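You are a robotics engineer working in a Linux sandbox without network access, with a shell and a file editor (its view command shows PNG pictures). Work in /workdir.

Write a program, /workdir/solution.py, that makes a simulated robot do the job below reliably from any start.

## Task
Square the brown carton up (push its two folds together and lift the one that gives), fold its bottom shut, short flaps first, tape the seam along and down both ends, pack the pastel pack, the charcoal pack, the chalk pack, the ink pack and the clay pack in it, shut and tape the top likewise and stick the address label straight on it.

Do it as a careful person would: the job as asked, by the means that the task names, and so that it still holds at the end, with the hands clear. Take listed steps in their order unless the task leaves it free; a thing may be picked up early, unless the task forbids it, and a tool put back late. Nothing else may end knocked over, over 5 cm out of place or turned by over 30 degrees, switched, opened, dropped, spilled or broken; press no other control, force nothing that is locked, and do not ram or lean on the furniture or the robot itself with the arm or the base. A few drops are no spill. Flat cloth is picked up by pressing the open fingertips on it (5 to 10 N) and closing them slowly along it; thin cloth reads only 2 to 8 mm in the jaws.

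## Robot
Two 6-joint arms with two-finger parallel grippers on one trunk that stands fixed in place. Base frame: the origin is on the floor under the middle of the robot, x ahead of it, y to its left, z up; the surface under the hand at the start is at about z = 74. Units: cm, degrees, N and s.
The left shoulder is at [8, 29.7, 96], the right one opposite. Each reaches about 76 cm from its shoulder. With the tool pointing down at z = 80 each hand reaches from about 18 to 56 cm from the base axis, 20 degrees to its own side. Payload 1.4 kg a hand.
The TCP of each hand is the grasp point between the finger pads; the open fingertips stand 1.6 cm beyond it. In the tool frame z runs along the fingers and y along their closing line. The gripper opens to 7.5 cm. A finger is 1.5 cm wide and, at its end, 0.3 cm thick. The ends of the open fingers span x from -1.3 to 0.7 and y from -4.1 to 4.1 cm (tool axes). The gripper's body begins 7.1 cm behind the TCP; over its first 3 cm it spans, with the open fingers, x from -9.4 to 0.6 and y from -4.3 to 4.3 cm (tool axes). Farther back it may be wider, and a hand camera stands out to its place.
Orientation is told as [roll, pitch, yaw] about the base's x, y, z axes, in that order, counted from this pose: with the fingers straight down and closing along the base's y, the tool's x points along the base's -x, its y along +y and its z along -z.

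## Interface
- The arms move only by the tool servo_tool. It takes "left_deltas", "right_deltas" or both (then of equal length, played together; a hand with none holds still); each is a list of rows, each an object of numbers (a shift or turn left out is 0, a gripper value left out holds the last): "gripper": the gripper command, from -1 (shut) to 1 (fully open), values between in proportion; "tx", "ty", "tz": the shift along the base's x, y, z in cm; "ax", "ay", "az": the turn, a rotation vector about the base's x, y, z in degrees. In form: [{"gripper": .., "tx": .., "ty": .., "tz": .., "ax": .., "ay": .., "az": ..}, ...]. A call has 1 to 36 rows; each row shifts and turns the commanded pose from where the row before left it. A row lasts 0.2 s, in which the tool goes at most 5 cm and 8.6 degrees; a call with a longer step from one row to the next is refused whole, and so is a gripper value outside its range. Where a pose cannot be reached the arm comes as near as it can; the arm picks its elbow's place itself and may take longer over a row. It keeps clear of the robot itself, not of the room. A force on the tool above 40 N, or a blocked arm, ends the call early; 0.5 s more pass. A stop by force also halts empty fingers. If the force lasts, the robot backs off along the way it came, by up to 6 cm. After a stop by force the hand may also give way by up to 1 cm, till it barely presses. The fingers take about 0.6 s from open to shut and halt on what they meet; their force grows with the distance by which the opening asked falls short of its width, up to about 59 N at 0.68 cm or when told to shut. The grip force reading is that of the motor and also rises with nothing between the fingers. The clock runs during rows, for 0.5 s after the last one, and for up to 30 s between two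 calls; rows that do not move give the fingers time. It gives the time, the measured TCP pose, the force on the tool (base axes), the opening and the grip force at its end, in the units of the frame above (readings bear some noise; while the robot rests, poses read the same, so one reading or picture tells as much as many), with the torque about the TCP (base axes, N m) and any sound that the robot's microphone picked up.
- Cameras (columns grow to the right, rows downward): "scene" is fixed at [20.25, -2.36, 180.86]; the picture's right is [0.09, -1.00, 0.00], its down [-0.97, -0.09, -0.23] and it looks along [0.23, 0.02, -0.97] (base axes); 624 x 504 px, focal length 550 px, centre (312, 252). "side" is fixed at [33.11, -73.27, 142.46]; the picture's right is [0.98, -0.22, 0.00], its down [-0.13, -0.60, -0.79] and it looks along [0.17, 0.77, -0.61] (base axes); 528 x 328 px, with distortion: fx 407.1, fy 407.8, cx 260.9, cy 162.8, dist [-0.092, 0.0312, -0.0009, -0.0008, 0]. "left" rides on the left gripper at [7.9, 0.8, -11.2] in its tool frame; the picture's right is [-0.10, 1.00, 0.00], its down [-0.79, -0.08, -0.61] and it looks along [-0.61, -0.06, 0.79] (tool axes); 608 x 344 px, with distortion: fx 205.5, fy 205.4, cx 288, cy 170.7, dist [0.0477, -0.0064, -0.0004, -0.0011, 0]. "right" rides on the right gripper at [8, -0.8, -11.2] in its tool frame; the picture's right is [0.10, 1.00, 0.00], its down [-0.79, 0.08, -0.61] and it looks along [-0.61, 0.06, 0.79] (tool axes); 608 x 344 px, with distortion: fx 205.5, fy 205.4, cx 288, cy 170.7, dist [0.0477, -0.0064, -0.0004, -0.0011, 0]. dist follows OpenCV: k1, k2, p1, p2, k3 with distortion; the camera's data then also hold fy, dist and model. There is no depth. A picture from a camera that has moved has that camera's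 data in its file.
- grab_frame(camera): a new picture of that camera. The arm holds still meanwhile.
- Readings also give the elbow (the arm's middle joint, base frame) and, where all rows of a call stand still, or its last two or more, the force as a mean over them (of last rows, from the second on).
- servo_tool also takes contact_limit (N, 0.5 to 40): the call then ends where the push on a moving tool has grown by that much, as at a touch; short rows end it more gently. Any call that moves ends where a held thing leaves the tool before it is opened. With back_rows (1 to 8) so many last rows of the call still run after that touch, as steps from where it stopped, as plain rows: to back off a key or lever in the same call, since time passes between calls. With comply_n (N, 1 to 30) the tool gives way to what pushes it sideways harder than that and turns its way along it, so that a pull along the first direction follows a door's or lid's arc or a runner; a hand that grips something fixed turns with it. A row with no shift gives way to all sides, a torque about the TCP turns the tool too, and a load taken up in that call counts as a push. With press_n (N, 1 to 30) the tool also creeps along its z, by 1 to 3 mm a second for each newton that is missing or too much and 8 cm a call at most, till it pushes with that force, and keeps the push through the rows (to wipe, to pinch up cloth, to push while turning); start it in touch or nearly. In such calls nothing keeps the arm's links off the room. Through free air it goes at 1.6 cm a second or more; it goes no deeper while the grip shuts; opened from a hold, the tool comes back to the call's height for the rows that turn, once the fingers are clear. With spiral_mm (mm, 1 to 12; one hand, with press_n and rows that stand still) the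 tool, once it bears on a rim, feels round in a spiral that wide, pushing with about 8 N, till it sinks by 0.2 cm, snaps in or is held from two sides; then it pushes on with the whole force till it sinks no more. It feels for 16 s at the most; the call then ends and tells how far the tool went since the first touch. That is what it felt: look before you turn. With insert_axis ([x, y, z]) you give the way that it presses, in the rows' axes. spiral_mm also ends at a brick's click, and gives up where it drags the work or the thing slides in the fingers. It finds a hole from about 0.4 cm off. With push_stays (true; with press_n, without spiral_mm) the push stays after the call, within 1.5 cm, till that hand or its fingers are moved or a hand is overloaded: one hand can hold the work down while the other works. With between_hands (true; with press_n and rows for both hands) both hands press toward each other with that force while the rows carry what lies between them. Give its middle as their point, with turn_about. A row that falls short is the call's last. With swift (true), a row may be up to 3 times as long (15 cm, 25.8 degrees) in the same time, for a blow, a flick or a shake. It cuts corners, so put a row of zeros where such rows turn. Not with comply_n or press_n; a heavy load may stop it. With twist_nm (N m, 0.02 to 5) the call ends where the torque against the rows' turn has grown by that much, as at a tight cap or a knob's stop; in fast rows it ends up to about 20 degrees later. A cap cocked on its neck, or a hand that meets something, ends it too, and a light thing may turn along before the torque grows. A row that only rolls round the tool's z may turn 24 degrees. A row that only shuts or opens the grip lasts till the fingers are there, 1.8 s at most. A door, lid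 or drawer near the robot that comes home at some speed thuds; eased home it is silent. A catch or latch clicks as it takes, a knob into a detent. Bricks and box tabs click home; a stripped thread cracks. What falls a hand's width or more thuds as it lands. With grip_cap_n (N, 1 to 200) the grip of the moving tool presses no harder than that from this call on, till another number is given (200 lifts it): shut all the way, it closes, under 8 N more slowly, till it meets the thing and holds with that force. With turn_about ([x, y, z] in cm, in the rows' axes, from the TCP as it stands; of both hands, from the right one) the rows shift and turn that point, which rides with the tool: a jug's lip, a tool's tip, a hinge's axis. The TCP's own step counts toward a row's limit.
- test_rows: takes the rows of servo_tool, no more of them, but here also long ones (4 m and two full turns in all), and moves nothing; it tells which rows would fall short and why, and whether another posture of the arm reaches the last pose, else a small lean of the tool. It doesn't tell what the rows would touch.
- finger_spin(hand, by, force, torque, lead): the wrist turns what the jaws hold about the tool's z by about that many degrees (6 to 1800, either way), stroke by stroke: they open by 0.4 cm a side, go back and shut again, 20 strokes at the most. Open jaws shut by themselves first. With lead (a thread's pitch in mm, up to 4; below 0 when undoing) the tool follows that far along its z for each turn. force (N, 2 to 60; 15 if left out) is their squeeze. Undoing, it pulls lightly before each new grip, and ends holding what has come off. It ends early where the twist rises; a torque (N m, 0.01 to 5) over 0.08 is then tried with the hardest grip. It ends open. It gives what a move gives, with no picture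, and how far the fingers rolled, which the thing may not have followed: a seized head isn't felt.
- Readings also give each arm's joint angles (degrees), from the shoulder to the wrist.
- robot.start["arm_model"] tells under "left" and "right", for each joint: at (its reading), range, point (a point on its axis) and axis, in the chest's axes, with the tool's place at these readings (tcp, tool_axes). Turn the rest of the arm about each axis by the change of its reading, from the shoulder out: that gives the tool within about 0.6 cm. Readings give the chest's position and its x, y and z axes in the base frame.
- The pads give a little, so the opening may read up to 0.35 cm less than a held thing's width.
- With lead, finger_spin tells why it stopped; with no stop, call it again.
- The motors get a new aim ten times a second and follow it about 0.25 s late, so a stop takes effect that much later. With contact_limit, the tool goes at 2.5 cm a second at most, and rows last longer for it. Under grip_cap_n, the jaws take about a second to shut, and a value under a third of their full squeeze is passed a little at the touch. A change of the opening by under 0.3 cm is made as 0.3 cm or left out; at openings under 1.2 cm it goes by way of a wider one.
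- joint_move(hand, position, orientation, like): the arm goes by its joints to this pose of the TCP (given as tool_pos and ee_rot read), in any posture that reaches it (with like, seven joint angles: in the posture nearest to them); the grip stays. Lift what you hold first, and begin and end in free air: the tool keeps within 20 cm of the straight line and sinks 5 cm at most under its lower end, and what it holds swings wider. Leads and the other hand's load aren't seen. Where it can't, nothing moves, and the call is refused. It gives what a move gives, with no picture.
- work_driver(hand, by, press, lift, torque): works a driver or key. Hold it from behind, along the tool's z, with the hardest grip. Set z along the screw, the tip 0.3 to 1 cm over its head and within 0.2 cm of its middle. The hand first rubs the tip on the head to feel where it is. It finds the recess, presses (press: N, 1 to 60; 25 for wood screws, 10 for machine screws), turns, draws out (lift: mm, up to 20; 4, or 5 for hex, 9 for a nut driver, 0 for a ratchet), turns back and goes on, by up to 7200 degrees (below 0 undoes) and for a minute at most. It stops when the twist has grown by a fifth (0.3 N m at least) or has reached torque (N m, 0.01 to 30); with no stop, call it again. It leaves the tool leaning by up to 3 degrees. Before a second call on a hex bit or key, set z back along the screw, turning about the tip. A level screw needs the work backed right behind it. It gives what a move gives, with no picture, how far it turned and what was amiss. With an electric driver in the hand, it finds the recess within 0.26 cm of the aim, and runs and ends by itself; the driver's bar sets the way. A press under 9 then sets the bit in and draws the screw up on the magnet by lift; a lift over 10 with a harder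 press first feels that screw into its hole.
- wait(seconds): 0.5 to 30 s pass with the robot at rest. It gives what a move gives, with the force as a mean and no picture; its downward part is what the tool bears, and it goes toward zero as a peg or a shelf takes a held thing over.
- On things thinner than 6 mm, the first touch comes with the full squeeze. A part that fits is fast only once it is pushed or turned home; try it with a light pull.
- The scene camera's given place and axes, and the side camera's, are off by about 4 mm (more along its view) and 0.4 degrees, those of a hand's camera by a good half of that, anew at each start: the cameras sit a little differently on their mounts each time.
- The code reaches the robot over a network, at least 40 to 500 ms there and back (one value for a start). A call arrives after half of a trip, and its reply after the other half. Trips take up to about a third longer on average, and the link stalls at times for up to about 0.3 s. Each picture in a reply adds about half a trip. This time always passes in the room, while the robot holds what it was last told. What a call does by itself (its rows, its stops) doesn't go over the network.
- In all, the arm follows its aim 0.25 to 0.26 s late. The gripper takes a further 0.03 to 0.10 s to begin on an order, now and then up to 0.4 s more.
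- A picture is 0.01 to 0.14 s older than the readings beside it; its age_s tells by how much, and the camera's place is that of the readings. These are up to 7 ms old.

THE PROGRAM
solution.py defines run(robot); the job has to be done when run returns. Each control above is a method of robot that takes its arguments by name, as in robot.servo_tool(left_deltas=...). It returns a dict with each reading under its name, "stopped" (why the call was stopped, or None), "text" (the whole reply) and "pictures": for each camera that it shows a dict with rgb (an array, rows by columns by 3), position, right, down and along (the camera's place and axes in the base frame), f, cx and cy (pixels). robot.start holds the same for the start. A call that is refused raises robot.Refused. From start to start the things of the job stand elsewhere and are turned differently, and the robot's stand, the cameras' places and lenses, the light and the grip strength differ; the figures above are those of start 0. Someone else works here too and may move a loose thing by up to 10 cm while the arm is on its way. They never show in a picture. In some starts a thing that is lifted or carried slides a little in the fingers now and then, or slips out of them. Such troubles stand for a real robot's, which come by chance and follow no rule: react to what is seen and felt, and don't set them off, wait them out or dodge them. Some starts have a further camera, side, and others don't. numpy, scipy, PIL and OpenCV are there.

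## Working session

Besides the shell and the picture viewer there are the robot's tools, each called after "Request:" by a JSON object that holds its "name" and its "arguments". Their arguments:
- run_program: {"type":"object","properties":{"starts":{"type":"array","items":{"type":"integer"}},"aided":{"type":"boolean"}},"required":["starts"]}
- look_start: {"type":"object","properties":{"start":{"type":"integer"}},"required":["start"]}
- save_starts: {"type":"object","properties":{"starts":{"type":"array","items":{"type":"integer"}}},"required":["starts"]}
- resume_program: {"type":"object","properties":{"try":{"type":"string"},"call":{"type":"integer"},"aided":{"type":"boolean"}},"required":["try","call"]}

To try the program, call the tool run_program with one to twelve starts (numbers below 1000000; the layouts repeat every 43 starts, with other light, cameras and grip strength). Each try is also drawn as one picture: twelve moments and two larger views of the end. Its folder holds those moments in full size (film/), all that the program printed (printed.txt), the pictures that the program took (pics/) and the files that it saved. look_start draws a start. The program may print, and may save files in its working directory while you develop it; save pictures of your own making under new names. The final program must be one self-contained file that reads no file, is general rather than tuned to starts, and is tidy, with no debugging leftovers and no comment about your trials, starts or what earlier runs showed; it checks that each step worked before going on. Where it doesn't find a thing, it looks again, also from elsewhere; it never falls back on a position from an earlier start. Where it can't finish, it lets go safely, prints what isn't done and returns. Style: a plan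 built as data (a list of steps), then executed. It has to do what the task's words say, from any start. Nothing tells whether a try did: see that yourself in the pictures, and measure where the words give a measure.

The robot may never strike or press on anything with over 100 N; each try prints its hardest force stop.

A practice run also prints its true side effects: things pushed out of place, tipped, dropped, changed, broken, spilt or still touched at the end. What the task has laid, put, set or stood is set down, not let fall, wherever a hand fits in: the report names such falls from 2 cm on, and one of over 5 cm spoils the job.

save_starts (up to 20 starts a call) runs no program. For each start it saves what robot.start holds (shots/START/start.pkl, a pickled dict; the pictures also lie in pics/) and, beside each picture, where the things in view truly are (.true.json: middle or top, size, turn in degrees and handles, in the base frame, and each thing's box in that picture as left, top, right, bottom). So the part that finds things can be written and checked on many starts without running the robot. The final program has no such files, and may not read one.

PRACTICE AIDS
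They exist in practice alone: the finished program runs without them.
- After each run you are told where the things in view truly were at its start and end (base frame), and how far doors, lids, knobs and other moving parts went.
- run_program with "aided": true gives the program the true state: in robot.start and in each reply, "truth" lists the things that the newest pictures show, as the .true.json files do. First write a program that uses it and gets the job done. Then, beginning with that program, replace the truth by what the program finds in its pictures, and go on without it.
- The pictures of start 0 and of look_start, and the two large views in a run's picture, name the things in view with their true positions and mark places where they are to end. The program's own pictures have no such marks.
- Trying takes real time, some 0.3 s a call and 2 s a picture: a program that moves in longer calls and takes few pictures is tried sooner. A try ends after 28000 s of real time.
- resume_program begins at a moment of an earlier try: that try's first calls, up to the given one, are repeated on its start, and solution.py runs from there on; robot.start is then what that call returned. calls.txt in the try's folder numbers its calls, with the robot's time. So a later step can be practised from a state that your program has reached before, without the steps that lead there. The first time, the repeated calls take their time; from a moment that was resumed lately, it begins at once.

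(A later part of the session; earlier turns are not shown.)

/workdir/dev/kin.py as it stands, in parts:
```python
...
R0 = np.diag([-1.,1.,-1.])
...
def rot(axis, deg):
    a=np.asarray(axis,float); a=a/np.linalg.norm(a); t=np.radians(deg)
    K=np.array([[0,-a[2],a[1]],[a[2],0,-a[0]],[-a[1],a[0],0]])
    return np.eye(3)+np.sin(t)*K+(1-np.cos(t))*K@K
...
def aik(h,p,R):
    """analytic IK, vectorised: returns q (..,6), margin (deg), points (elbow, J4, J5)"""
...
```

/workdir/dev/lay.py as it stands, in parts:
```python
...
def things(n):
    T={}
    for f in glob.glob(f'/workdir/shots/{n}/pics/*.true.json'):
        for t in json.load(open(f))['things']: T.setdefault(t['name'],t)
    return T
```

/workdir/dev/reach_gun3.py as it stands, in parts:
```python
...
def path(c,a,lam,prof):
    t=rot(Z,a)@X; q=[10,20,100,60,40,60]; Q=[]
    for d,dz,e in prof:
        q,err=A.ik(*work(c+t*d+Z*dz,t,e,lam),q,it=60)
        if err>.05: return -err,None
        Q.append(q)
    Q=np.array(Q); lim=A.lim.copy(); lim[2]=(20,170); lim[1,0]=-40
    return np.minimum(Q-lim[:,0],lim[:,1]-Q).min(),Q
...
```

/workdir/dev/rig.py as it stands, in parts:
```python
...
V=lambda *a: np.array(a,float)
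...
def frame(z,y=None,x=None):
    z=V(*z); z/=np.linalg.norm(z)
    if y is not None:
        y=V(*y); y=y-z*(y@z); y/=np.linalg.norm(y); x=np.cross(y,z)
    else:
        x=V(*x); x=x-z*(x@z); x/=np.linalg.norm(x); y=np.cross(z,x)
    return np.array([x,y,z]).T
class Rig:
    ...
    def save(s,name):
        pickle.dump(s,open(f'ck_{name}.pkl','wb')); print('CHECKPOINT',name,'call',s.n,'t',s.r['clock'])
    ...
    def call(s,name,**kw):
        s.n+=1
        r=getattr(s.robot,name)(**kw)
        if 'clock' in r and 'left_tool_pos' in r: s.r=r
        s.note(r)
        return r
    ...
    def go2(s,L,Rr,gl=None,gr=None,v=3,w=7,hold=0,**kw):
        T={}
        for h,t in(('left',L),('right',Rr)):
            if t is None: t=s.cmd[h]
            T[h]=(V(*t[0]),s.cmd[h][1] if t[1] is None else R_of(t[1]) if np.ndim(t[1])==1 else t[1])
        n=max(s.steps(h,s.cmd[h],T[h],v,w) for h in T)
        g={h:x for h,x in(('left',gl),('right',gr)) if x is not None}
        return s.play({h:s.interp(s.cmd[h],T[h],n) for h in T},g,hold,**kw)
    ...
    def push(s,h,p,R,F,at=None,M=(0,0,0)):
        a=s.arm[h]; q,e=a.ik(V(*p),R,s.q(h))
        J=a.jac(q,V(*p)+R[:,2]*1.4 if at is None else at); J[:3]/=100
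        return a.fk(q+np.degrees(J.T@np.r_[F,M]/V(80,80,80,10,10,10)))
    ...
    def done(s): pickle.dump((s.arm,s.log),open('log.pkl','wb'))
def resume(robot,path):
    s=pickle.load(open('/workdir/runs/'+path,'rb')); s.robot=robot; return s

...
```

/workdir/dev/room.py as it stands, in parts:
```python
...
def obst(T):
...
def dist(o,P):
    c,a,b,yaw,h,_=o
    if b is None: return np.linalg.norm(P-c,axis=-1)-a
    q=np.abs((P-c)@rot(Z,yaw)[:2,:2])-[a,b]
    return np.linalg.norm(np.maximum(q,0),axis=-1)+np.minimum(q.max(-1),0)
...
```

View /workdir/v/a.png

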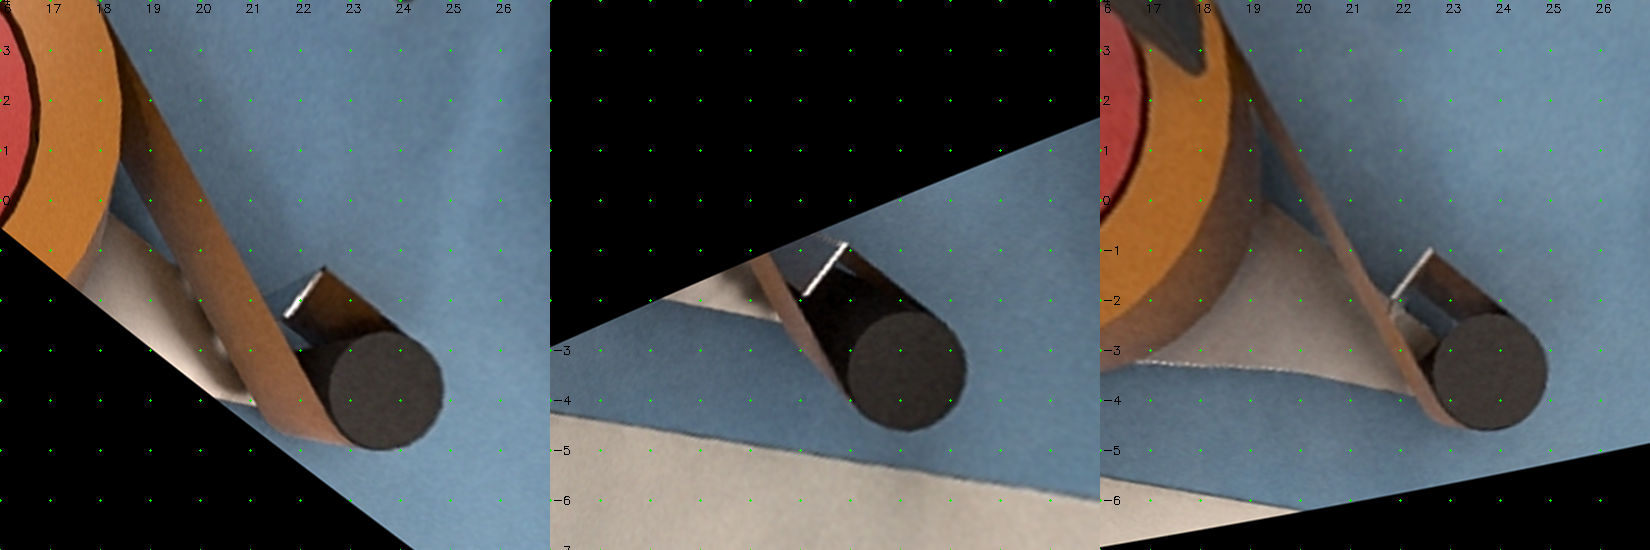

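```bash
cd /workdir
cat dev/room.py dev/lay.py; cat > dev/reach_t1.py <<'E'
import sys; sys.path.insert(0,'/workdir/dev')
from rig import *
S={'left':1,'right':-1}
def pose(h,c,nu,phi,tilt,half=7.85):
    n=rot(Z,nu)@X; d=rot(n,phi)@np.cross(n,Z); t=np.radians(tilt); i=-S[h]*n
    R=frame(i*np.cos(t)+d*np.sin(t),x=d*np.cos(t)-i*np.sin(t))
    return c-i*half-R@V(-0.5,0,1.6),R
if __name__=='__main__':
  phis=np.arange(-90,271,10)
  for h in S:
    print(h)
    for cx,cy in ((34,0),(40,0),(46,0),(40,6),(40,-6)):
        for nu in (45,60,75,90,105,120):
            s=''
            for tilt in (30,15):
                ok=[]
                for phi in phis:
                    m=min(aik(h,*pose(h,V(cx,cy,z),nu,phi,tilt))[1] for z in (85,91.5))
                    ok.append('#' if m>12 else '+' if m>4 else '.')
                s+=' '+''.join(ok)
            print(cx,'%2d'%cy,'%3d'%nu,s)
E
python dev/reach_t1.py
```

```text
import sys; sys.path.insert(0,'/workdir/dev')
from rig import *
from lay import things
def obst(T):
    O=[]
    for k,t in T.items():
        if k.endswith('pack'): O.append((V(*t['centre'][:2]),t['size'][0]/2,t['size'][1]/2,t['yaw'],t['size'][2],k))
    if 'red tape gun' in T:
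        t=T['red tape gun']; H=V(*t['handles'][0][:2]); R=rot(Z,t['yaw'])[:2,:2]
        O+=[(H+R@V(0.5,0),6.5,1.3,t['yaw'],4.5,'handle'),(H+R@V(13,2.6),5.3,None,0,5.6,'roll'),(H+R@V(21,-2.2),4,2.2,t['yaw'],5.8,'nose')]
    if 'address label' in T:
        t=T['address label']; O.append((V(*t['centre'][:2]),6.2,6,t['yaw'],7.5,'feeder'))
    return O
def dist(o,P):
    c,a,b,yaw,h,_=o
    if b is None: return np.linalg.norm(P-c,axis=-1)-a
    q=np.abs((P-c)@rot(Z,yaw)[:2,:2])-[a,b]
    return np.linalg.norm(np.maximum(q,0),axis=-1)+np.minimum(q.max(-1),0)
def hand(O,p,out,fw,slope):
    m=99
    for o in O:
        h=o[4]; P=np.array([p+out*(0.3+h*slope)*k+fw*x for k in(0,1) for x in np.linspace(-.7,1.3+.93*h,5)])
        m=min(m,dist(o,P).min())
    return m
if __name__=='__main__':
  for n in range(40):
    T=things(n); O=obst(T); t=T['brown carton']; Rc=rot(Z,t['yaw']+90)[:2,:2]; u=Rc@V(0,-1); f=Rc@V(1,0); c=V(*t['centre'][:2])
    Lc=[hand(O,c-11*u+f*x,-u,f,.65) for x in(-4,-2,0,2,4)]; Rr=[hand(O,c+26*u+f*x,u,f,.325) for x in(-4,-2,0,2,4)]
    print(n,t['centre'][:2],t['yaw'],len(O),np.round(Lc,1),np.round(Rr,1),'best sum %.1f'%max(np.add(Lc,Rr)))
import json,glob,numpy as np
def things(n):
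    T={}
    for f in glob.glob(f'/workdir/shots/{n}/pics/*.true.json'):
        for t in json.load(open(f))['things']: T.setdefault(t['name'],t)
    return T
left
34  0  45  ..................................... .....................................
34  0  60  ..........+.......................... .....................................
34  0  75  ............########+................ ...........++++++++#.................
34  0  90  .............++########+............. ..............#######++++............
34  0 105  ...............++########++.......... ................++######+++..........
34  0 120  ...............++++#######+.......... ....................++...............
40  0  45  ..................................... .....................................
40  0  60  ..........+.......................... .....................................
40  0  75  ...........########+................. ..........+++.....+..................
40  0  90  ............+#########+.............. ............+########+++.............
40  0 105  .............+###########+........... ...............#########+++..........
40  0 120  .............++###########+.......... ................++#####++............
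46  0  45  ..................................... .....................................
46  0  60  ..................................... .....................................
46  0  75  ..........+#######+.................. ..........++.........................
46  0  90  ...........+#########+............... ...........+#########++..............
46  0 105  ............+############............ .............+#########++++..........
46  0 120  ............+############++.......... ...............+#########+...........
40  6  45  ..................................... .....................................
40  6  60  ..................................... .....................................
40  6  75  ..........+++....++.................. .....................................
40  6  90  ............#########................ ...........+#########+...............
40  6 105  .............++#########............. ..............+#######+++............
40  6 120  ...............++########+........... ................+++######+...........
40 -6  45  ..................................... .....................................
40 -6  60  ..........##++++++................... .....................................
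40 -6  75  ...........+########+................ ...........##########................
40 -6  90  ............+##########+............. .............#########+++............
40 -6 105  .............############+........... ..............+###########+..........
40 -6 120  ............+##############.......... ................+######++............
right
34  0  45  ............##+++++++++++............ .....................................
34  0  60  ...............++++#######+.......... ....................++...............
34  0  75  ...............++########++.......... ................++######+++..........
34  0  90  .............++########+............. ..............#######++++............
34  0 105  ............########+................ ...........++++++++#.................
34  0 120  ..........+.......................... .....................................
40  0  45  ............+############+........... ..................++.................
40  0  60  .............++###########+.......... ................++#####++............
40  0  75  .............+###########+........... ...............#########+++..........
40  0  90  ............+#########+.............. ............+########+++.............
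40  0 105  ...........########+................. ..........+++.....+..................
40  0 120  ..........+.......................... .....................................
46  0  45  ............##############+.......... ...............+++###+++.............
46  0  60  ............+############++.......... ...............+#########+...........
46  0  75  ............+############............ .............+#########++++..........
46  0  90  ...........+#########+............... ...........+#########++..............
46  0 105  ..........+#######+.................. ..........++.........................
46  0 120  ..................................... .....................................
40  6  45  ...........+#############+........... ...............+++++++...............
40  6  60  ............+##############.......... ................+######++............
40  6  75  .............############+........... ..............+###########+..........
40  6  90  ............+##########+............. .............#########+++............
40  6 105  ...........+########+................ ...........##########................
40  6 120  ..........##++++++................... .....................................
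40 -6  45  .............++++++#######........... .....................................
40 -6  60  ...............++########+........... ................+++######+...........
40 -6  75  .............++#########............. ..............+#######+++............
40 -6  90  ............#########................ ...........+#########+...............
40 -6 105  ..........+++....++.................. .....................................
40 -6 120  ..................................... .....................................
```

View /workdir/v/t0.png

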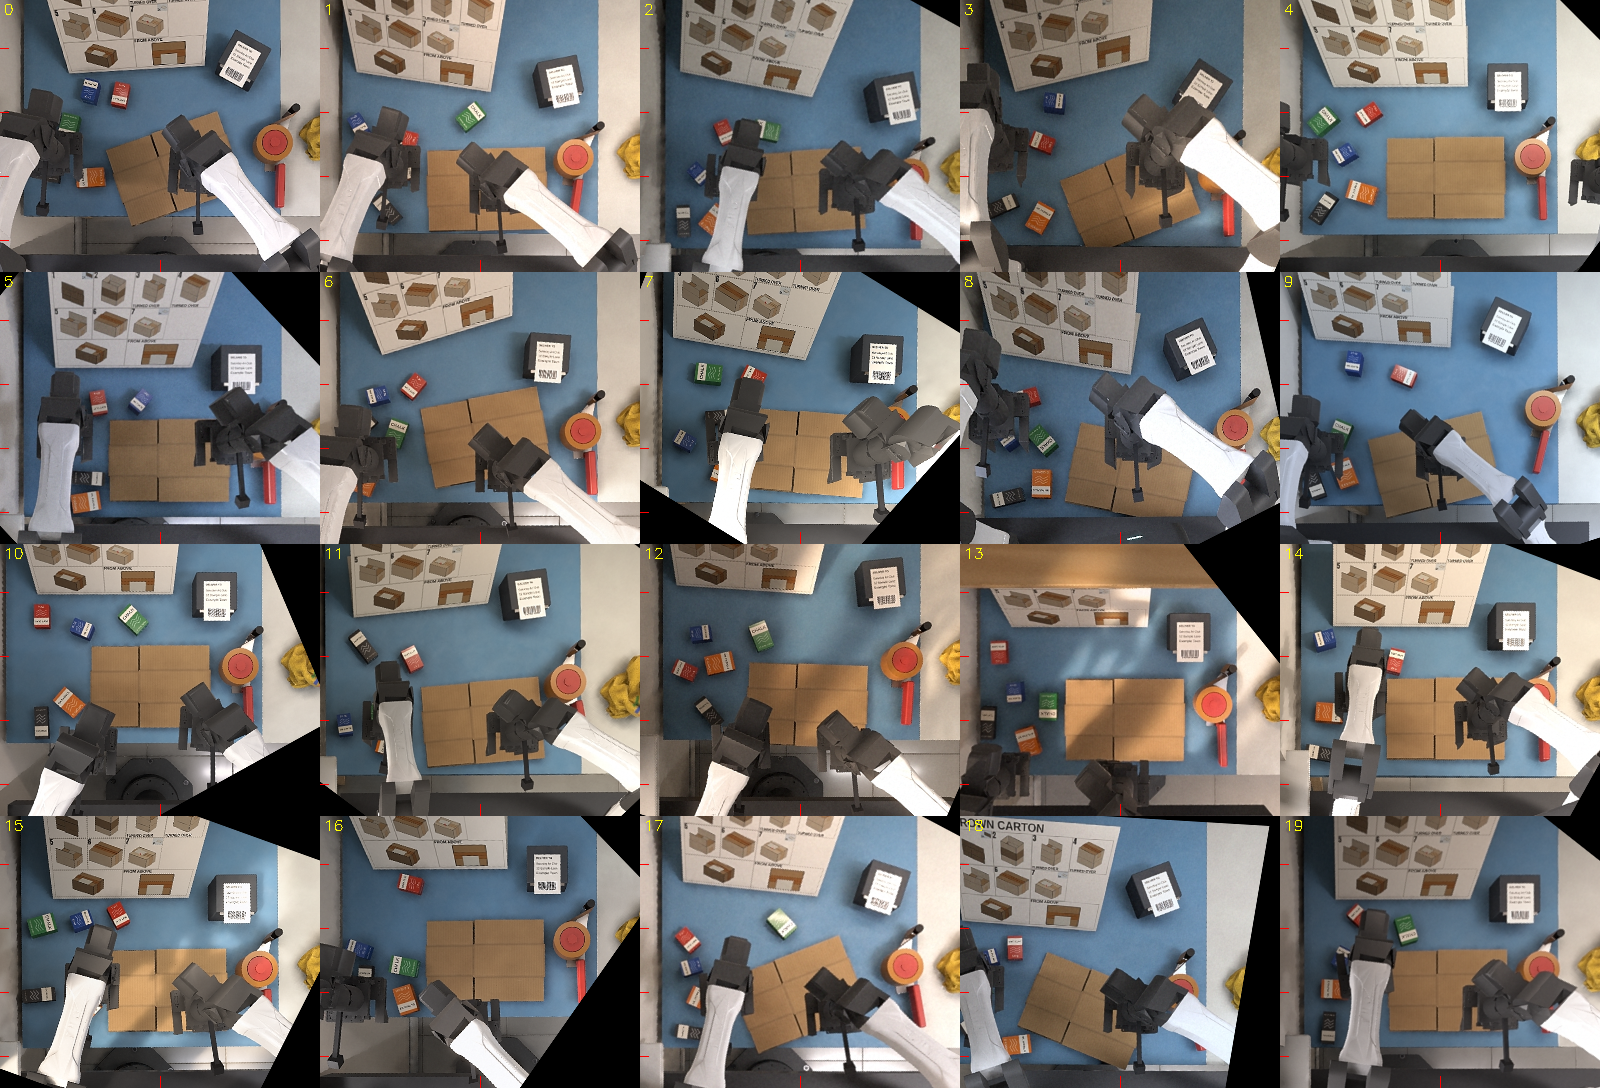

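```bash
cd /workdir && cat > /tmp/l.py <<'E'
import sys; sys.path.insert(0,'/workdir/dev')
from room import *
for n in range(40):
    T=things(n); O=[o for o in obst(T)]; t=T['brown carton']; Rc=rot(Z,t['yaw']+90)[:2,:2]; u=Rc@V(0,-1); c=V(*t['centre'][:2])+7.5*u
    pts=[V(x,y) for x,y in((34,0),(38,0),(42,0),(46,0),(40,6),(40,-6))]
    print('%2d'%n,np.round(c),'%4d'%(t['yaw']+90),'gun',np.round(T['red tape gun']['handles'][0][:2]) if 'red tape gun' in T else '        ',' clear',np.round([min(dist(o,p) for o in O) for p in pts+[c]]), 'packs',' '.join('(%d,%d)'%tuple(o[0]) for o in O if o[5].endswith('pack')))
E
python /tmp/l.py
```

```text
 0 [42. -4.]   19 gun           clear [18. 17. 18. 18. 12. 24. 22.] packs (39,21) (43,32) (54,28) (65,21) (65,12)
 1 [37. -2.]    2 gun           clear [20. 17. 13.  9. 13. 17. 19.] packs (41,23) (30,28) (58,2) (55,37) (51,22)
 2 [36. -0.]    4 gun           clear [19. 15. 12. 10. 11. 18. 17.] packs (27,27) (26,37) (54,11) (40,32) (53,24)
 3 [33. -2.]   22 gun           clear [21. 23. 21. 18. 17. 20. 23.] packs (26,25) (29,36) (45,37) (60,21) (48,24)
 4 [40. -2.]    0 gun [ 33. -32.]  clear [19. 19. 19. 19. 13. 18. 21.] packs (35,23) (31,35) (58,35) (47,28) (60,21)
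 5 [36. -2.]    0 gun           clear [17. 14. 11.  8. 10. 16. 17.] packs (22,23) (30,22) (53,28) (53,7) (53,19)
 6 [43. -2.]   10 gun           clear [25. 23. 21. 18. 17. 19. 19.] packs (29,34) (45,36) (44,25) (55,30) (58,20)
 7 [39. -2.]   -4 gun           clear [20. 20. 20. 17. 15. 20. 22.] packs (32,24) (49,24) (62,28) (41,35) (61,14)
 8 [31. -3.]  -12 gun           clear [20. 20. 20. 20. 14. 21. 24.] packs (28,24) (24,35) (41,24) (42,35) (54,28)
 9 [35.  2.]   13 gun           clear [26. 23. 19. 16. 19. 24. 24.] packs (32,29) (29,38) (44,30) (66,26) (62,10)Traceback (most recent call last):
  File "/tmp/l.py", line 4, in <module>
    T=things(n); O=[o for o in obst(T)]; t=T['brown carton']; Rc=rot(Z,t['yaw']+90)[:2,:2]; u=Rc@V(0,-1); c=V(*t['centre'][:2])+7.5*u
                                           ~^^^^^^^^^^^^^^^^
KeyError: 'brown carton'
```

```bash
cd /workdir && cat > dev/stage_b2.py <<'E'
from rig import *
def roller_pose(c,nu,phi,half,tilt=28):
    n=rot(Z,nu)@X; d=rot(n,phi)@np.cross(n,Z); t=np.radians(tilt)
    R=frame(n*np.cos(t)+d*np.sin(t),x=d*np.cos(t)-n*np.sin(t))
    return c-n*half,R
def pivot_pose(c,nu,half,lean=48,pitch=20):
    n=rot(Z,nu)@X
    return c+n*half,rot(Z,nu-90)@rot(Y,-pitch)@rot(X,-lean)@R0
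PR=V(-1.0,0,1.55); PL=V(-0.3,0.2,1.55)
def both(g,c,nu,phi,F=0,out=0,lift=0):
    n=rot(Z,nu)@X
    p,R=pivot_pose(c,nu,7.85+out); a=g.push('left',p-R@PL,R,-n*F+Z*lift,at=p)
    p,R=roller_pose(c,nu,phi,7.85+out); b=g.push('right',p-R@PR,R,n*F+Z*lift,at=p)
    return a,b
def box(g,tag=''):
    g.call('grab_frame',camera='scene'); T=g.truth; c=T['brown carton']; b=T['brown carton back wall']
    pl=g.pose('left')[0]+g.pose('left')[1]@PL; pr=g.pose('right')[0]+g.pose('right')[1]@PR
    print(tag,'front',c['centre'],'back',b['centre'],'axis',b['axis'],'ang',T['brown carton left wall']['now'],'slipL',np.round(pl-c['centre'],1),'slipR',np.round(pr-b['centre'],1),g.r['left_force'],g.r['right_force'],g.r['stopped'] or '')
def flip(g,c,nu,c2,z2,nu2,F=6,p0=40):
    g.go2(*both(g,c+Z*6,nu,p0+15,out=6),gl=-1,gr=1)
    g.go2(*both(g,c,nu,p0,out=2.5),hold=1); box(g,'pre')
    g.go2(*both(g,c,nu,p0,F),v=1,hold=2); box(g,'grip')
    for dz in (1.5,3,5):
        g.go2(*both(g,c+Z*dz,nu,p0,F,lift=.5),v=1,w=4); box(g,'lift')
    zm=74+17.6
    mid=V(c2[0],c2[1],zm)
    g.go2(*both(g,V(*(c[:2]+c2[:2])/2,zm),(nu+nu2)/2,p0+15,F,lift=.5),v=1.5,w=4); box(g,15)
    for k,dz in ((35,0),(60,0),(78,-1.5)):
        g.go2(*both(g,mid+Z*dz,nu2,p0+k,F,lift=.5),v=1.5,w=4); box(g,k)
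    g.go2(*both(g,V(c2[0],c2[1],z2+1.5),nu2,p0+90,F,lift=.5),v=1.5,w=4); box(g,'over')
    g.go2(*both(g,V(c2[0],c2[1],z2-0.7),nu2,p0+90,F),v=1,w=4,hold=1); box(g,'down')
    g.go2(*both(g,V(c2[0],c2[1],z2),nu2,p0+90,out=3),v=1,w=4,hold=1); box(g,'free')
E
cat > solution.py <<'E'
import sys; sys.path.insert(0,'/workdir/dev')
from stage_b2 import *
def run(robot):
    g=resume(robot,'028_start39/ck_sq.pkl'); g.verbose=False
    try:
        flip(g,V(33.15,2.25,85.3),101,V(38,0,0),86.6,75)
        g.save('up')
    finally: g.done()
E
python - <<'E'
import sys; sys.path.insert(0,'/workdir/dev')
from stage_b2 import *
for c,nu,phi in ((V(33,2,91),101,55),(V(33,2,85.3),101,40),(V(33,2,90.3),101,40),(V(38,0,91.6),75,75),(V(38,0,86),75,130)):
    p,R=pivot_pose(c,nu,7.85); a=aik('left',p-R@PL,R)
    p,R=roller_pose(c,nu,phi,7.85); b=aik('right',p-R@PR,R)
    print(np.round(a[0]),np.round(a[1]),np.round(b[0]),np.round(b[1]))
E
```

```text
[ 18. -11. 144.   5.  57.  33.] 31.0 [ 20.   0. 145. -12.  34. -77.] 30.0
[ 18.  -0. 152. -13.  57.  33.] 23.0 [ 20.  20. 158. -57.  36. -80.] 17.0
[ 18. -10. 145.   3.  57.  33.] 30.0 [ 20.   3. 156. -38.  36. -80.] 19.0
[ 14.  23. 101.  37.  42.  -1.] 40.0 [ 22.  -7. 147. -15.  50. -42.] 28.0
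[ 14.  28. 107.  25.  42.  -1.] 40.0 [ 11.  27. 122.  14.  22. -27.] 20.0
```

Request:
{"name": "resume_program", "arguments": {"try": "028_start39", "call": 40, "aided": true}}

```text
start 39: the program ran to its end; ended at 95 s after 25 calls; force stops 0; side effects: none; picture: runs/034_start39/film.png
truly, at the start (base frame, cm): brown carton middle [33.1, 3.2, 74.2], turned -80.0 degrees; pastel pack middle [41.2, 26.0, 75.2], turned -178.0 degrees; brown carton inside top [28.7, 2.5, 81.8], turned -80.0 degrees; charcoal pack middle [30.7, 37.0, 75.1], turned 94.0 degrees; chalk pack middle [55.1, 13.8, 75.4], turned -60.0 degrees; ink pack middle [63.8, 33.4, 76.0], turned -92.0 degrees; clay pack middle [63.3, 2.5, 75.2], turned -75.0 degrees; address label middle [68.5, -21.7, 81.5], turned -100.0 degrees; brown carton front bottom flap middle [24.3, 1.8, 74.2], turned to 0.0 degrees (shut 90.0, open 0.0); brown carton left bottom flap middle [24.1, 5.3, 74.8], turned to 0.0 degrees (shut 90.0, open 0.0); brown carton back bottom flap middle [26.8, -13.0, 75.1], turned to 0.0 degrees (shut 90.0, open 0.0); brown carton left wall middle [32.5, 6.7, 74.8], turned to 2.0 degrees (shut 90.0, open 0.0); brown carton back wall middle [35.6, -11.5, 75.1], turned to 178.0 degrees (shut 90.0, open 0.0); brown carton right bottom flap middle [27.8, -16.4, 74.4], turned to -0.0 degrees (shut 90.0, open 0.0); brown carton right wall middle [36.2, -15.0, 74.4], turned to 2.0 degrees (shut 90.0, open 0.0); brown carton front top flap middle [41.8, 4.7, 74.2], turned to 0.0 degrees (shut 90.0, open 0.0)
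truly, at the end (base frame, cm): brown carton middle [39.8, 6.7, 84.9], turned -99.0 degrees; pastel pack middle [41.2, 26.0, 75.2], turned -178.0 degrees; chalk pack middle [55.1, 13.8, 75.4], turned -60.0 degrees; ink pack middle [63.8, 33.4, 76.0], turned -92.0 degrees; clay pack middle [63.3, 2.5, 75.2], turned -75.0 degrees; address label middle [68.5, -21.7, 81.5], turned -100.0 degrees; brown carton back wall middle [37.3, -8.4, 85.0], turned to 105.9 degrees (shut 90.0, open 0.0); brown carton back bottom flap middle [28.6, -7.0, 85.0], turned to 0.0 degrees (shut 90.0, open 0.0); brown carton front bottom flap middle [31.0, 8.1, 84.9], turned to -0.0 degrees (shut 90.0, open 0.0); brown carton front top flap middle [48.6, 5.3, 84.9], turned to -0.0 degrees (shut 90.0, open 0.0); brown carton left wall middle [39.0, 2.1, 95.7], turned to 74.1 degrees (shut 90.0, open 0.0); brown carton back top flap middle [46.1, -9.9, 85.0], turned to -0.0 degrees (shut 90.0, open 0.0); brown carton left bottom flap middle [30.7, 3.5, 95.7], turned to 0.0 degrees (shut 90.0, open 0.0); brown carton right wall middle [38.1, -3.9, 74.2], turned to 74.1 degrees (shut 90.0, open 0.0); brown carton left top flap middle [47.4, 0.8, 95.7], turned to 0.0 degrees (shut 90.0, open 0.0); brown carton right bottom flap middle [29.7, -2.5, 74.2], turned to 0.2 degrees (shut 90.0, open 0.0)
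truly, parts that move: brown carton front bottom flap turns from 90 (shut) to 0 (open) degrees: 0 at the start, 0 to 0 on the way, -0 at the end; brown carton left bottom flap turns from 90 (shut) to 0 (open) degrees: 0 at the start, 0 to 0 on the way, 0 at the end; brown carton back bottom flap turns from 90 (shut) to 0 (open) degrees: 0 at the start, 0 to 0 on the way, 0 at the end; brown carton left wall turns from 90 (shut) to 0 (open) degrees: 2 at the start, 2 to 91.3 on the way, 74.1 at the end; brown carton back wall turns from 90 (shut) to 0 (open) degrees: 178 at the start, 88.7 to 178 on the way, 105.9 at the end; brown carton right bottom flap turns from 90 (shut) to 0 (open) degrees: -0 at the start, -0 to 0.2 on the way, 0.2 at the end; brown carton right wall turns from 90 (shut) to 0 (open) degrees: 2 at the start, 2 to 74.1 on the way, 74.1 at the end; brown carton front top flap turns from 90 (shut) to 0 (open) degrees: 0 at the start, 0 to 0 on the way, -0 at the end
pre front [31.7, 9.8, 85.4] back [34.6, -5.3, 85.4] axis [-0.98, -0.19, 0.0] ang 91.3 slipL [-0.4  2.7  0.3] slipR [ 0.7 -2.7  0.1] [-0.4, 0.8, 1.4] [1.0, 0.0, 1.5] 
grip front [32.3, 10.3, 85.4] back [35.0, -4.9, 85.4] axis [-0.99, -0.17, 0.0] ang 90.3 slipL [-1.  -0.2  0.1] slipR [-0.8 -0.3  0.6] [-3.6, 7.2, 1.8] [0.3, -8.1, 4.4] 
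lift front [32.5, 10.2, 86.1] back [34.9, -5.0, 86.1] axis [-0.99, -0.16, 0.01] ang 89.3 slipL [-1.  -0.2  0.2] slipR [-0.7 -0.3  0.7] [-0.9, 5.5, -3.2] [0.9, -5.8, -3.1] 
lift front [32.7, 10.0, 87.6] back [34.6, -5.2, 87.2] axis [-0.99, -0.12, 0.02] ang 86.3 slipL [-0.9 -0.   0.3] slipR [-0.7 -0.1  0.8] [-1.0, 6.1, -3.0] [0.2, -5.9, -2.0] 
lift front [33.2, 9.7, 89.8] back [34.0, -5.3, 86.4] axis [-0.99, -0.08, 0.11] ang 72.1 slipL [-1.  -0.1  0.5] slipR [-0.4  0.1  3.2] [0.6, 3.8, -2.4] [-0.5, -4.3, -3.0] 
15 front [36.3, 7.3, 92.0] back [34.4, -6.3, 85.3] axis [-0.99, 0.14, 0.0] ang 55.2 slipL [-0.6  0.4  0.5] slipR [0.2 0.9 7.4] [-2.3, -0.3, -1.6] [0.0, -1.7, -2.3] 
35 front [39.8, 5.9, 92.0] back [35.6, -7.2, 85.2] axis [-0.95, 0.31, 0.0] ang 53.6 slipL [-0.6  0.4  0.4] slipR [0.2 1.2 7.6] [-3.4, 0.4, -1.4] [-1.1, -0.3, -2.0] 
60 front [39.5, 5.9, 92.0] back [35.9, -7.4, 85.3] axis [-0.97, 0.25, 0.03] ang 53.6 slipL [-0.6  0.4  0.4] slipR [0.6 0.9 7.6] [-3.7, 0.5, 0.0] [-2.9, -0.9, 0.0] 
78 front [39.7, 5.9, 91.3] back [36.9, -7.9, 85.3] axis [-0.98, 0.18, 0.04] ang 53.0 slipL [-0.7  0.3  0.4] slipR [-0.4  1.1  5.6] [0.5, 2.1, 1.4] [-3.5, -1.9, 0.2] 
over front [39.7, 6.4, 89.7] back [37.4, -7.9, 84.9] axis [-0.99, 0.16, 0.0] ang 53.3 slipL [-0.6  0.2  0.1] slipR [-1.   0.7  3.8] [1.5, 4.0, 1.9] [-4.8, -2.6, 0.7] 
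down front [40.0, 7.1, 87.8] back [37.5, -7.8, 84.9] axis [-0.99, 0.17, 0.0] ang 61.2 slipL [-0.5 -0.1 -0.4] slipR [-0.7  0.3  2.2] [0.2, 6.0, 1.3] [-0.9, -6.9, 4.0] 
free front [39.8, 6.7, 84.9] back [37.3, -8.4, 85.0] axis [-0.99, 0.16, 0.0] ang 74.1 slipL [0.8 3.4 2.2] slipR [-2.3 -2.   1.4] [-2.4, -0.1, -0.1] [-1.3, 0.4, 0.2] 
CHECKPOINT up call 65 t 94.9
```

```bash
cd /workdir && cat > solution.py <<'E'
import sys; sys.path.insert(0,'/workdir/dev')
from stage_b2 import *
def run(robot):
    g=resume(robot,'028_start39/ck_sq.pkl'); g.verbose=False
    def truth():
        g.call('grab_frame',camera='scene'); T=g.truth
        f,b=V(*T['brown carton']['centre']),V(*T['brown carton back wall']['centre'])
        a=T['brown carton back wall']['axis']; return f,b,np.degrees(np.arctan2(-a[1],-a[0]))+90,T['brown carton left wall']['now']
    try:
        for name,F in (('wedge28',11),('closed',11),('cam30',11),('wedge12',11),('wedge28',6)):
            f,b,nu,ang=truth(); n=rot(Z,nu)@X; c=(f+b)/2; print(name,F,'c',c,'nu %.0f'%nu,'ang',ang)
            def right(c,half):
                if name=='closed': return c-n*half,rot(Z,nu-90)@rot(Y,-20)@rot(X,48)@R0,V(-0.3,-0.2,1.55)
                if name=='cam30':
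                    t=np.radians(40); R=frame(n*np.cos(t)-Z*np.sin(t),x=n*np.sin(t)+Z*np.cos(t))
                    return c-n*half,rot(n,0)@R,V(0.5,0,1.55)
                p,R=roller_pose(c,nu,70,half,28 if name=='wedge28' else 15); return p,R,PR
            def T(F,out=0,dz=0,up=0):
                p,R=pivot_pose(c+Z*(up-2),nu,7.85+out); a=g.push('left',p-R@PL,R,-n*F-Z*F*.1,at=p)
                p,R,o=right(c+Z*(dz+up-2),7.85+out-(15.3-np.sqrt(15.3**2-dz**2))); return a,g.push('right',p-R@o,R,n*F,at=p)
            o=right(c,0)[2]
            try:
                g.go2(*T(0,4,0,3),gl=-1,gr=-1 if name=='closed' else 1)
                g.go2(*T(0,2),hold=1); g.go2(*T(F),v=1,hold=1)
                for dz in (0,2,4,6,8):
                    g.go2(*T(F,0,dz),v=1,hold=1); f,b,_,ang=truth(); p=g.pose('right')[0]+g.pose('right')[1]@o
                    print('  ',dz,'ang',ang,'zf %.1f zb %.1f'%(f[2],b[2]),'slip',np.round(p-b,1),g.r['left_force'],g.r['right_force'])
                    if abs(ang-90)>32: break
                g.go2(*T(2),v=1.5,hold=1); g.go2(*T(0,3),v=1.5,hold=1)
            except RuntimeError as e: print(str(e)[:150])
    finally: g.done()
E
```

```text
(no output)
```

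Request:
{"name": "resume_program", "arguments": {"try": "028_start39", "call": 40, "aided": true}}

```text
start 39: the program ran to its end; ended at 125 s after 50 calls; force stops 0; side effects: parcel is still touched; picture: runs/035_start39/film.png
truly, at the start (base frame, cm): brown carton middle [33.1, 3.2, 74.2], turned -80.0 degrees; pastel pack middle [41.2, 26.0, 75.2], turned -178.0 degrees; brown carton inside top [28.7, 2.5, 81.8], turned -80.0 degrees; charcoal pack middle [30.7, 37.0, 75.1], turned 94.0 degrees; chalk pack middle [55.1, 13.8, 75.4], turned -60.0 degrees; ink pack middle [63.8, 33.4, 76.0], turned -92.0 degrees; clay pack middle [63.3, 2.5, 75.2], turned -75.0 degrees; address label middle [68.5, -21.7, 81.5], turned -100.0 degrees; brown carton front bottom flap middle [24.3, 1.8, 74.2], turned to 0.0 degrees (shut 90.0, open 0.0); brown carton left bottom flap middle [24.1, 5.3, 74.8], turned to 0.0 degrees (shut 90.0, open 0.0); brown carton back bottom flap middle [26.8, -13.0, 75.1], turned to 0.0 degrees (shut 90.0, open 0.0); brown carton left wall middle [32.5, 6.7, 74.8], turned to 2.0 degrees (shut 90.0, open 0.0); brown carton back wall middle [35.6, -11.5, 75.1], turned to 178.0 degrees (shut 90.0, open 0.0); brown carton right bottom flap middle [27.8, -16.4, 74.4], turned to -0.0 degrees (shut 90.0, open 0.0); brown carton right wall middle [36.2, -15.0, 74.4], turned to 2.0 degrees (shut 90.0, open 0.0); brown carton front top flap middle [41.8, 4.7, 74.2], turned to 0.0 degrees (shut 90.0, open 0.0)
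truly, at the end (base frame, cm): brown carton middle [32.5, 5.4, 79.2], turned -100.0 degrees; pastel pack middle [41.2, 26.0, 75.2], turned -178.0 degrees; brown carton inside top [27.4, 2.7, 86.1], turned -100.0 degrees; chalk pack middle [55.1, 13.8, 75.4], turned -60.0 degrees; ink pack middle [63.8, 33.4, 76.0], turned -92.0 degrees; clay pack middle [63.3, 2.5, 75.2], turned -75.0 degrees; address label middle [68.5, -21.7, 81.5], turned -100.0 degrees; brown carton back wall middle [29.8, -9.5, 80.3], turned to 149.9 degrees (shut 90.0, open 0.0); brown carton left wall middle [32.9, 7.6, 85.0], turned to 30.1 degrees (shut 90.0, open 0.0); brown carton back top flap middle [38.5, -11.1, 80.3], turned to 0.1 degrees (shut 90.0, open 0.0); brown carton back bottom flap middle [21.0, -7.9, 80.3], turned to -0.0 degrees (shut 90.0, open 0.0); brown carton left bottom flap middle [24.5, 9.1, 85.0], turned to 0.0 degrees (shut 90.0, open 0.0); brown carton front bottom flap middle [23.7, 7.0, 79.2], turned to -0.1 degrees (shut 90.0, open 0.0); brown carton left top flap middle [41.2, 6.1, 85.0], turned to 0.0 degrees (shut 90.0, open 0.0); brown carton front top flap middle [41.2, 3.8, 79.2], turned to -0.1 degrees (shut 90.0, open 0.0); red tape gun middle [41.9, -30.9, 76.9], turned 13.0 degrees
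truly, parts that move: brown carton front bottom flap turns from 90 (shut) to 0 (open) degrees: 0 at the start, -0.1 to 0 on the way, -0.1 at the end; brown carton left bottom flap turns from 90 (shut) to 0 (open) degrees: 0 at the start, 0 to 0 on the way, 0 at the end; brown carton back bottom flap turns from 90 (shut) to 0 (open) degrees: 0 at the start, 0 to 0 on the way, -0 at the end; brown carton left wall turns from 90 (shut) to 0 (open) degrees: 2 at the start, 2 to 91.3 on the way, 30.1 at the end; brown carton back wall turns from 90 (shut) to 0 (open) degrees: 178 at the start, 88.7 to 178 on the way, 149.9 at the end; brown carton right bottom flap turns from 90 (shut) to 0 (open) degrees: -0 at the start, -0 to 1.8 on the way, 0.9 at the end; brown carton right wall turns from 90 (shut) to 0 (open) degrees: 2 at the start, 2 to 2 on the way, 2 at the end; brown carton front top flap turns from 90 (shut) to 0 (open) degrees: 0 at the start, -0.1 to 0 on the way, -0.1 at the end
wedge28 11 c [33.15  2.25 85.4 ] nu 101 ang 91.3
   0 ang 88.6 zf 85.3 zb 85.4 slip [ 0.3 -0.1 -0.9] [-4.3, 12.7, 2.8] [2.7, -11.2, 0.7]
   2 ang 67.6 zf 85.1 zb 84.8 slip [1.7 0.3 1.3] [-3.9, 8.9, 1.3] [0.4, -7.7, 1.2]
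   4 ang 65.8 zf 85.2 zb 84.7 slip [1.7 1.2 3.8] [-3.5, 8.4, 1.0] [0.6, -5.3, 0.8]
   6 ang 64.0 zf 85.5 zb 84.6 slip [1.7 2.3 6.3] [-2.7, 7.6, 0.4] [0.7, -4.9, -0.1]
   8 ang 63.0 zf 85.5 zb 84.6 slip [1.2 3.1 8.2] [-2.9, 9.1, 0.8] [-0.2, -8.7, 1.6]
closed 11 c [32.1   2.75 84.65] nu 92 ang 69.4
   0 ang 69.6 zf 84.6 zb 84.7 slip [ 0.8 -0.7 -0.5] [-1.2, 13.3, 2.3] [-2.1, -13.6, 5.8]
   2 ang 69.6 zf 84.6 zb 84.7 slip [ 1.1 -0.2  1.1] [0.1, 13.3, 1.7] [-1.4, -11.1, 2.5]
   4 ang 68.5 zf 84.7 zb 84.8 slip [0.9 0.6 3. ] [0.3, 11.3, 0.9] [-0.6, -9.2, 1.4]
   6 ang 67.3 zf 84.7 zb 84.8 slip [0.9 1.5 5.2] [1.2, 9.0, 0.5] [-0.8, -8.5, 2.3]
   8 ang 67.0 zf 84.8 zb 84.7 slip [0.7 2.6 7.6] [1.3, 12.3, 0.4] [-1.5, -10.4, 2.9]
cam30 11 c [31.75  3.75 84.65] nu 84 ang 69.6
   0 ang 70.3 zf 84.6 zb 84.8 slip [-0.2 -0.3 -0.4] [0.9, 11.1, 1.9] [-3.9, -12.7, 4.3]
   2 ang 70.2 zf 84.6 zb 84.8 slip [-0.2  0.2  1.4] [2.2, 9.8, 2.6] [-2.1, -8.5, 0.9]
   4 ang 70.4 zf 84.7 zb 84.8 slip [-0.6  0.9  3.5] [1.5, 9.8, 0.5] [-0.8, -7.8, 0.8]
   6 ang 69.3 zf 84.7 zb 84.8 slip [-0.7  1.7  5.7] [1.9, 8.0, 0.7] [-0.5, -6.5, 0.3]
   8 ang 58.8 zf 85.3 zb 84.3 slip [0.4 3.3 7.9] [1.3, 6.8, 0.5] [-0.9, -6.9, -1.0]
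wedge12 11 c [31.15 -2.05 79.75] nu 80 ang 30.1
unreachable right row 0 [28.92 -9.16 83.1 ] [ -1.82  53.2  -97.89] q[ 13.2   21.75 155.59 -20.68  40.7  118.  ] e1.072238255767602
wedge28 6 c [31.15 -2.05 79.75] nu 80 ang 30.1
unreachable right row 0 [28.97 -9.14 82.87] [ -2.67  52.38 -99.39] q[ 13.59  21.74 155.82 -21.12  41.7  118.  ] e1.5509807103098134
```

```bash
cd /workdir
cat > dev/reach_v2.py <<'E'
import sys; sys.path.insert(0,'/workdir/dev')
from rig import *
def pose(c,yaw,k,sx,off=3.5):
    Rb=rot(Z,yaw)@rot(Y,k)
    R=frame(X,x=sx*Y); return c+Rb@V(-5.1,sx*off,11),Rb@R
if __name__=='__main__':
  for h in('left','right'):
    for sx in(1,-1):
        print(h,sx,'start margins, yaw -25..25')
        for cx in(29,33,37,42,50):
            print('  ',cx,[ [int(aik(h,*pose(V(cx,cy,85.3),yaw,0,sx))[1]) for yaw in(-25,-12,0,12,25)] for cy in(-3,5)])
        print('  end margins, a=',list(range(-180,180,30)))
        for cx in(31,36,42,50):
            print('  ',cx,[int(aik(h,*pose(V(cx,-2,88),yaw,90,sx))[1]) for yaw in range(-180,180,30)])
E
python dev/reach_v2.py
```

```text
left 1 start margins, yaw -25..25
   29 [[-1, 4, 0, -138, -125], [-14, -6, 0, -152, -144]]
   33 [[0, 5, 6, -137, -123], [-11, -5, 0, -151, -143]]
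   37 [[1, 6, 12, 0, -120], [-8, -3, 2, 4, -141]]
   42 [[4, 9, 14, 7, -108], [-4, 0, 4, 10, -1]]
   50 [[11, 15, 20, 16, 2], [4, 6, 11, 16, 8]]
  end margins, a= [-180, -150, -120, -90, -60, -30, 0, 30, 60, 90, 120, 150]
   31 [-37, -54, -26, -14, -32, -31, -6, 9, 17, 21, 23, 0]
   36 [-30, -60, -32, -37, -59, -61, -42, -3, 11, 18, 21, 7]
   42 [-23, -56, -52, -70, -95, -101, -85, -50, -1, 12, 18, 14]
   50 [-15, -58, -106, -126, -150, -160, -148, -114, -66, -16, 7, 11]
left -1 start margins, yaw -25..25
   29 [[-3, 2, 0, -141, -130], [-17, -9, -2, -155, -147]]
   33 [[-2, 3, 7, -140, -129], [-14, -7, -1, -154, -146]]
   37 [[0, 4, 10, 0, -126], [-10, -5, 0, 4, -144]]
   42 [[3, 7, 12, 7, -121], [-4, -1, 2, 8, -1]]
   50 [[10, 13, 18, 17, 3], [4, 5, 9, 14, 8]]
  end margins, a= [-180, -150, -120, -90, -60, -30, 0, 30, 60, 90, 120, 150]
   31 [20, 14, 3, -22, -34, -26, -12, -39, -55, -20, 18, 22]
   36 [18, 10, -9, -46, -62, -58, -33, -35, -59, -26, 12, 21]
   42 [14, 3, -41, -79, -100, -99, -76, -57, -60, -31, 5, 18]
   50 [3, -36, -86, -129, -156, -159, -139, -119, -96, -36, 0, 10]
right 1 start margins, yaw -25..25
   29 [[-143, -152, 0, -5, -13], [-124, -137, 0, 5, 0]]
   33 [[-142, -151, 0, -4, -10], [-122, -136, 6, 5, 0]]
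   37 [[-141, 3, 2, -2, -7], [-119, 0, 12, 7, 2]]
   42 [[-137, 10, 5, 0, -2], [-107, 6, 15, 9, 5]]
   50 [[7, 16, 11, 7, 5], [1, 16, 20, 15, 12]]
  end margins, a= [-180, -150, -120, -90, -60, -30, 0, 30, 60, 90, 120, 150]
   31 [22, 23, 13, -26, -60, -34, -8, 0, -4, 3, 11, 18]
   36 [21, 23, 6, -31, -59, -31, -13, -34, -36, -18, 6, 15]
   42 [18, 20, 0, -36, -55, -36, -57, -77, -75, -52, -13, 10]
   50 [10, 14, -5, -40, -78, -100, -121, -138, -132, -104, -61, -8]
right -1 start margins, yaw -25..25
   29 [[-140, -149, 0, -3, -10], [-117, -133, 0, 7, 1]]
   33 [[-139, -148, 3, -2, -8], [-114, -132, 6, 8, 2]]
   37 [[-137, 3, 4, 0, -6], [-108, 0, 12, 9, 3]]
   42 [[-133, 10, 7, 2, -1], [-123, 6, 17, 11, 6]]
   50 [[6, 18, 13, 8, 5], [1, 15, 22, 17, 13]]
  end margins, a= [-180, -150, -120, -90, -60, -30, 0, 30, 60, 90, 120, 150]
   31 [-34, 4, 23, 23, 19, 13, 5, -3, -2, -3, -28, -56]
   36 [-26, 11, 22, 20, 14, 4, -21, -37, -33, -8, -34, -60]
   42 [-19, 19, 20, 15, 4, -33, -66, -79, -70, -45, -40, -53]
   50 [-11, 14, 11, -1, -53, -98, -129, -139, -126, -103, -82, -45]
```

```bash
cd /workdir && cat > dev/reach_v2b.py <<'E'
from reach_v2 import *
for pitch in (0,8,14,20):
    print('pitch',pitch)
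    for cx in(29,33,37,42,50):
        s=''
        for cy in(-3,5):
            for yaw in(-25,-12,0,12,25):
                m={}
                for h in('left','right'):
                    for sx in(1,-1):
                        p,R=pose(V(cx,cy,85.3),yaw,0,sx); n=rot(Z,yaw)@Y; tip=p+R[:,2]*1.6; R=rot(n,pitch)@R
                        m[h[0]+'+-'[sx<0]]=aik(h,tip-R[:,2]*1.6,R)[1]
                s+=' %3d/%3d'%(max(m['l+'],m['l-']),max(m['r+'],m['r-']))
            s+=' |'
        print(cx,s)
E
cd dev && python reach_v2b.py
```

```text
pitch 0
29   -1/-140   4/-149   0/  0 -138/ -3 -125/-10 | -14/-117  -6/-133   0/  0 -152/  7 -144/  1 |
33    0/-139   5/-148   7/  3 -137/ -2 -123/ -8 | -11/-114  -5/-132   0/  6 -151/  8 -143/  2 |
37    1/-137   6/  3  12/  4   0/  0 -120/ -6 |  -8/-108  -3/  0   2/ 12   4/  9 -141/  3 |
42    4/-133   9/ 10  14/  7   7/  2 -108/ -1 |  -4/-107   0/  6   4/ 17  10/ 11  -1/  6 |
50   11/  7  15/ 18  20/ 13  17/  8   3/  5 |   4/  1   6/ 16  11/ 22  16/ 17   8/ 13 |
pitch 8
29   18/-24  15/  0   6/  6 -11/ 16 -37/  5 |   1/-43  13/-13   6/  6   2/ 15 -21/ 22 |
33   19/-18  22/  6  10/ 11   6/ 17 -32/  6 |   3/-38  12/  6  12/  9   6/ 21 -13/ 24 |
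37   22/ -5  29/  7  15/ 18   6/ 19 -23/ 10 |   6/-31  14/  6  19/ 14   8/ 28   1/ 26 |
42   25/  6  32/ 13  22/ 26  10/ 24  -1/ 16 |  13/-15  20/  9  28/ 21  14/ 35   6/ 27 |
50   28/  9  34/ 22  32/ 35  18/ 28   7/ 24 |  23/  6  26/ 17  33/ 30  24/ 35  11/ 30 |
pitch 14
29   22/-14  19/ 12  12/ 12   3/ 19 -26/ 10 |   6/-31  19/  0  12/ 12  13/ 18 -11/ 26 |
33   23/ -6  25/ 12  14/ 16  12/ 21 -19/ 11 |   7/-24  17/ 12  16/ 14  12/ 24  -2/ 27 |
37   25/  8  31/ 13  19/ 21  12/ 22 -10/ 14 |  10/-19  18/ 12  22/ 18  13/ 30  13/ 30 |
42   31/ 12  39/ 17  25/ 29  15/ 27   9/ 20 |  16/  0  23/ 14  30/ 24  18/ 37  12/ 35 |
50   33/ 14  39/ 25  34/ 39  21/ 37  13/ 31 |  30/ 12  35/ 20  41/ 33  27/ 40  15/ 33 |
pitch 20
29   27/ -7  24/ 19  18/ 18  11/ 24 -17/ 15 |  12/-22  24/  7  18/ 18  18/ 23  -4/ 31 |
33   27/  2  29/ 18  20/ 21  18/ 26 -11/ 16 |  12/-18  22/ 18  22/ 20  18/ 28   6/ 32 |
37   30/ 15  34/ 19  24/ 26  18/ 27  -1/ 18 |  15/ -9  23/ 18  27/ 23  19/ 34  18/ 34 |
42   35/ 18  41/ 22  29/ 32  20/ 31  12/ 24 |  21/  4  27/ 20  34/ 28  23/ 40  18/ 39 |
50   35/ 20  43/ 29  37/ 41  26/ 40  18/ 32 |  31/ 18  39/ 25  43/ 36  30/ 44  21/ 36 |
```

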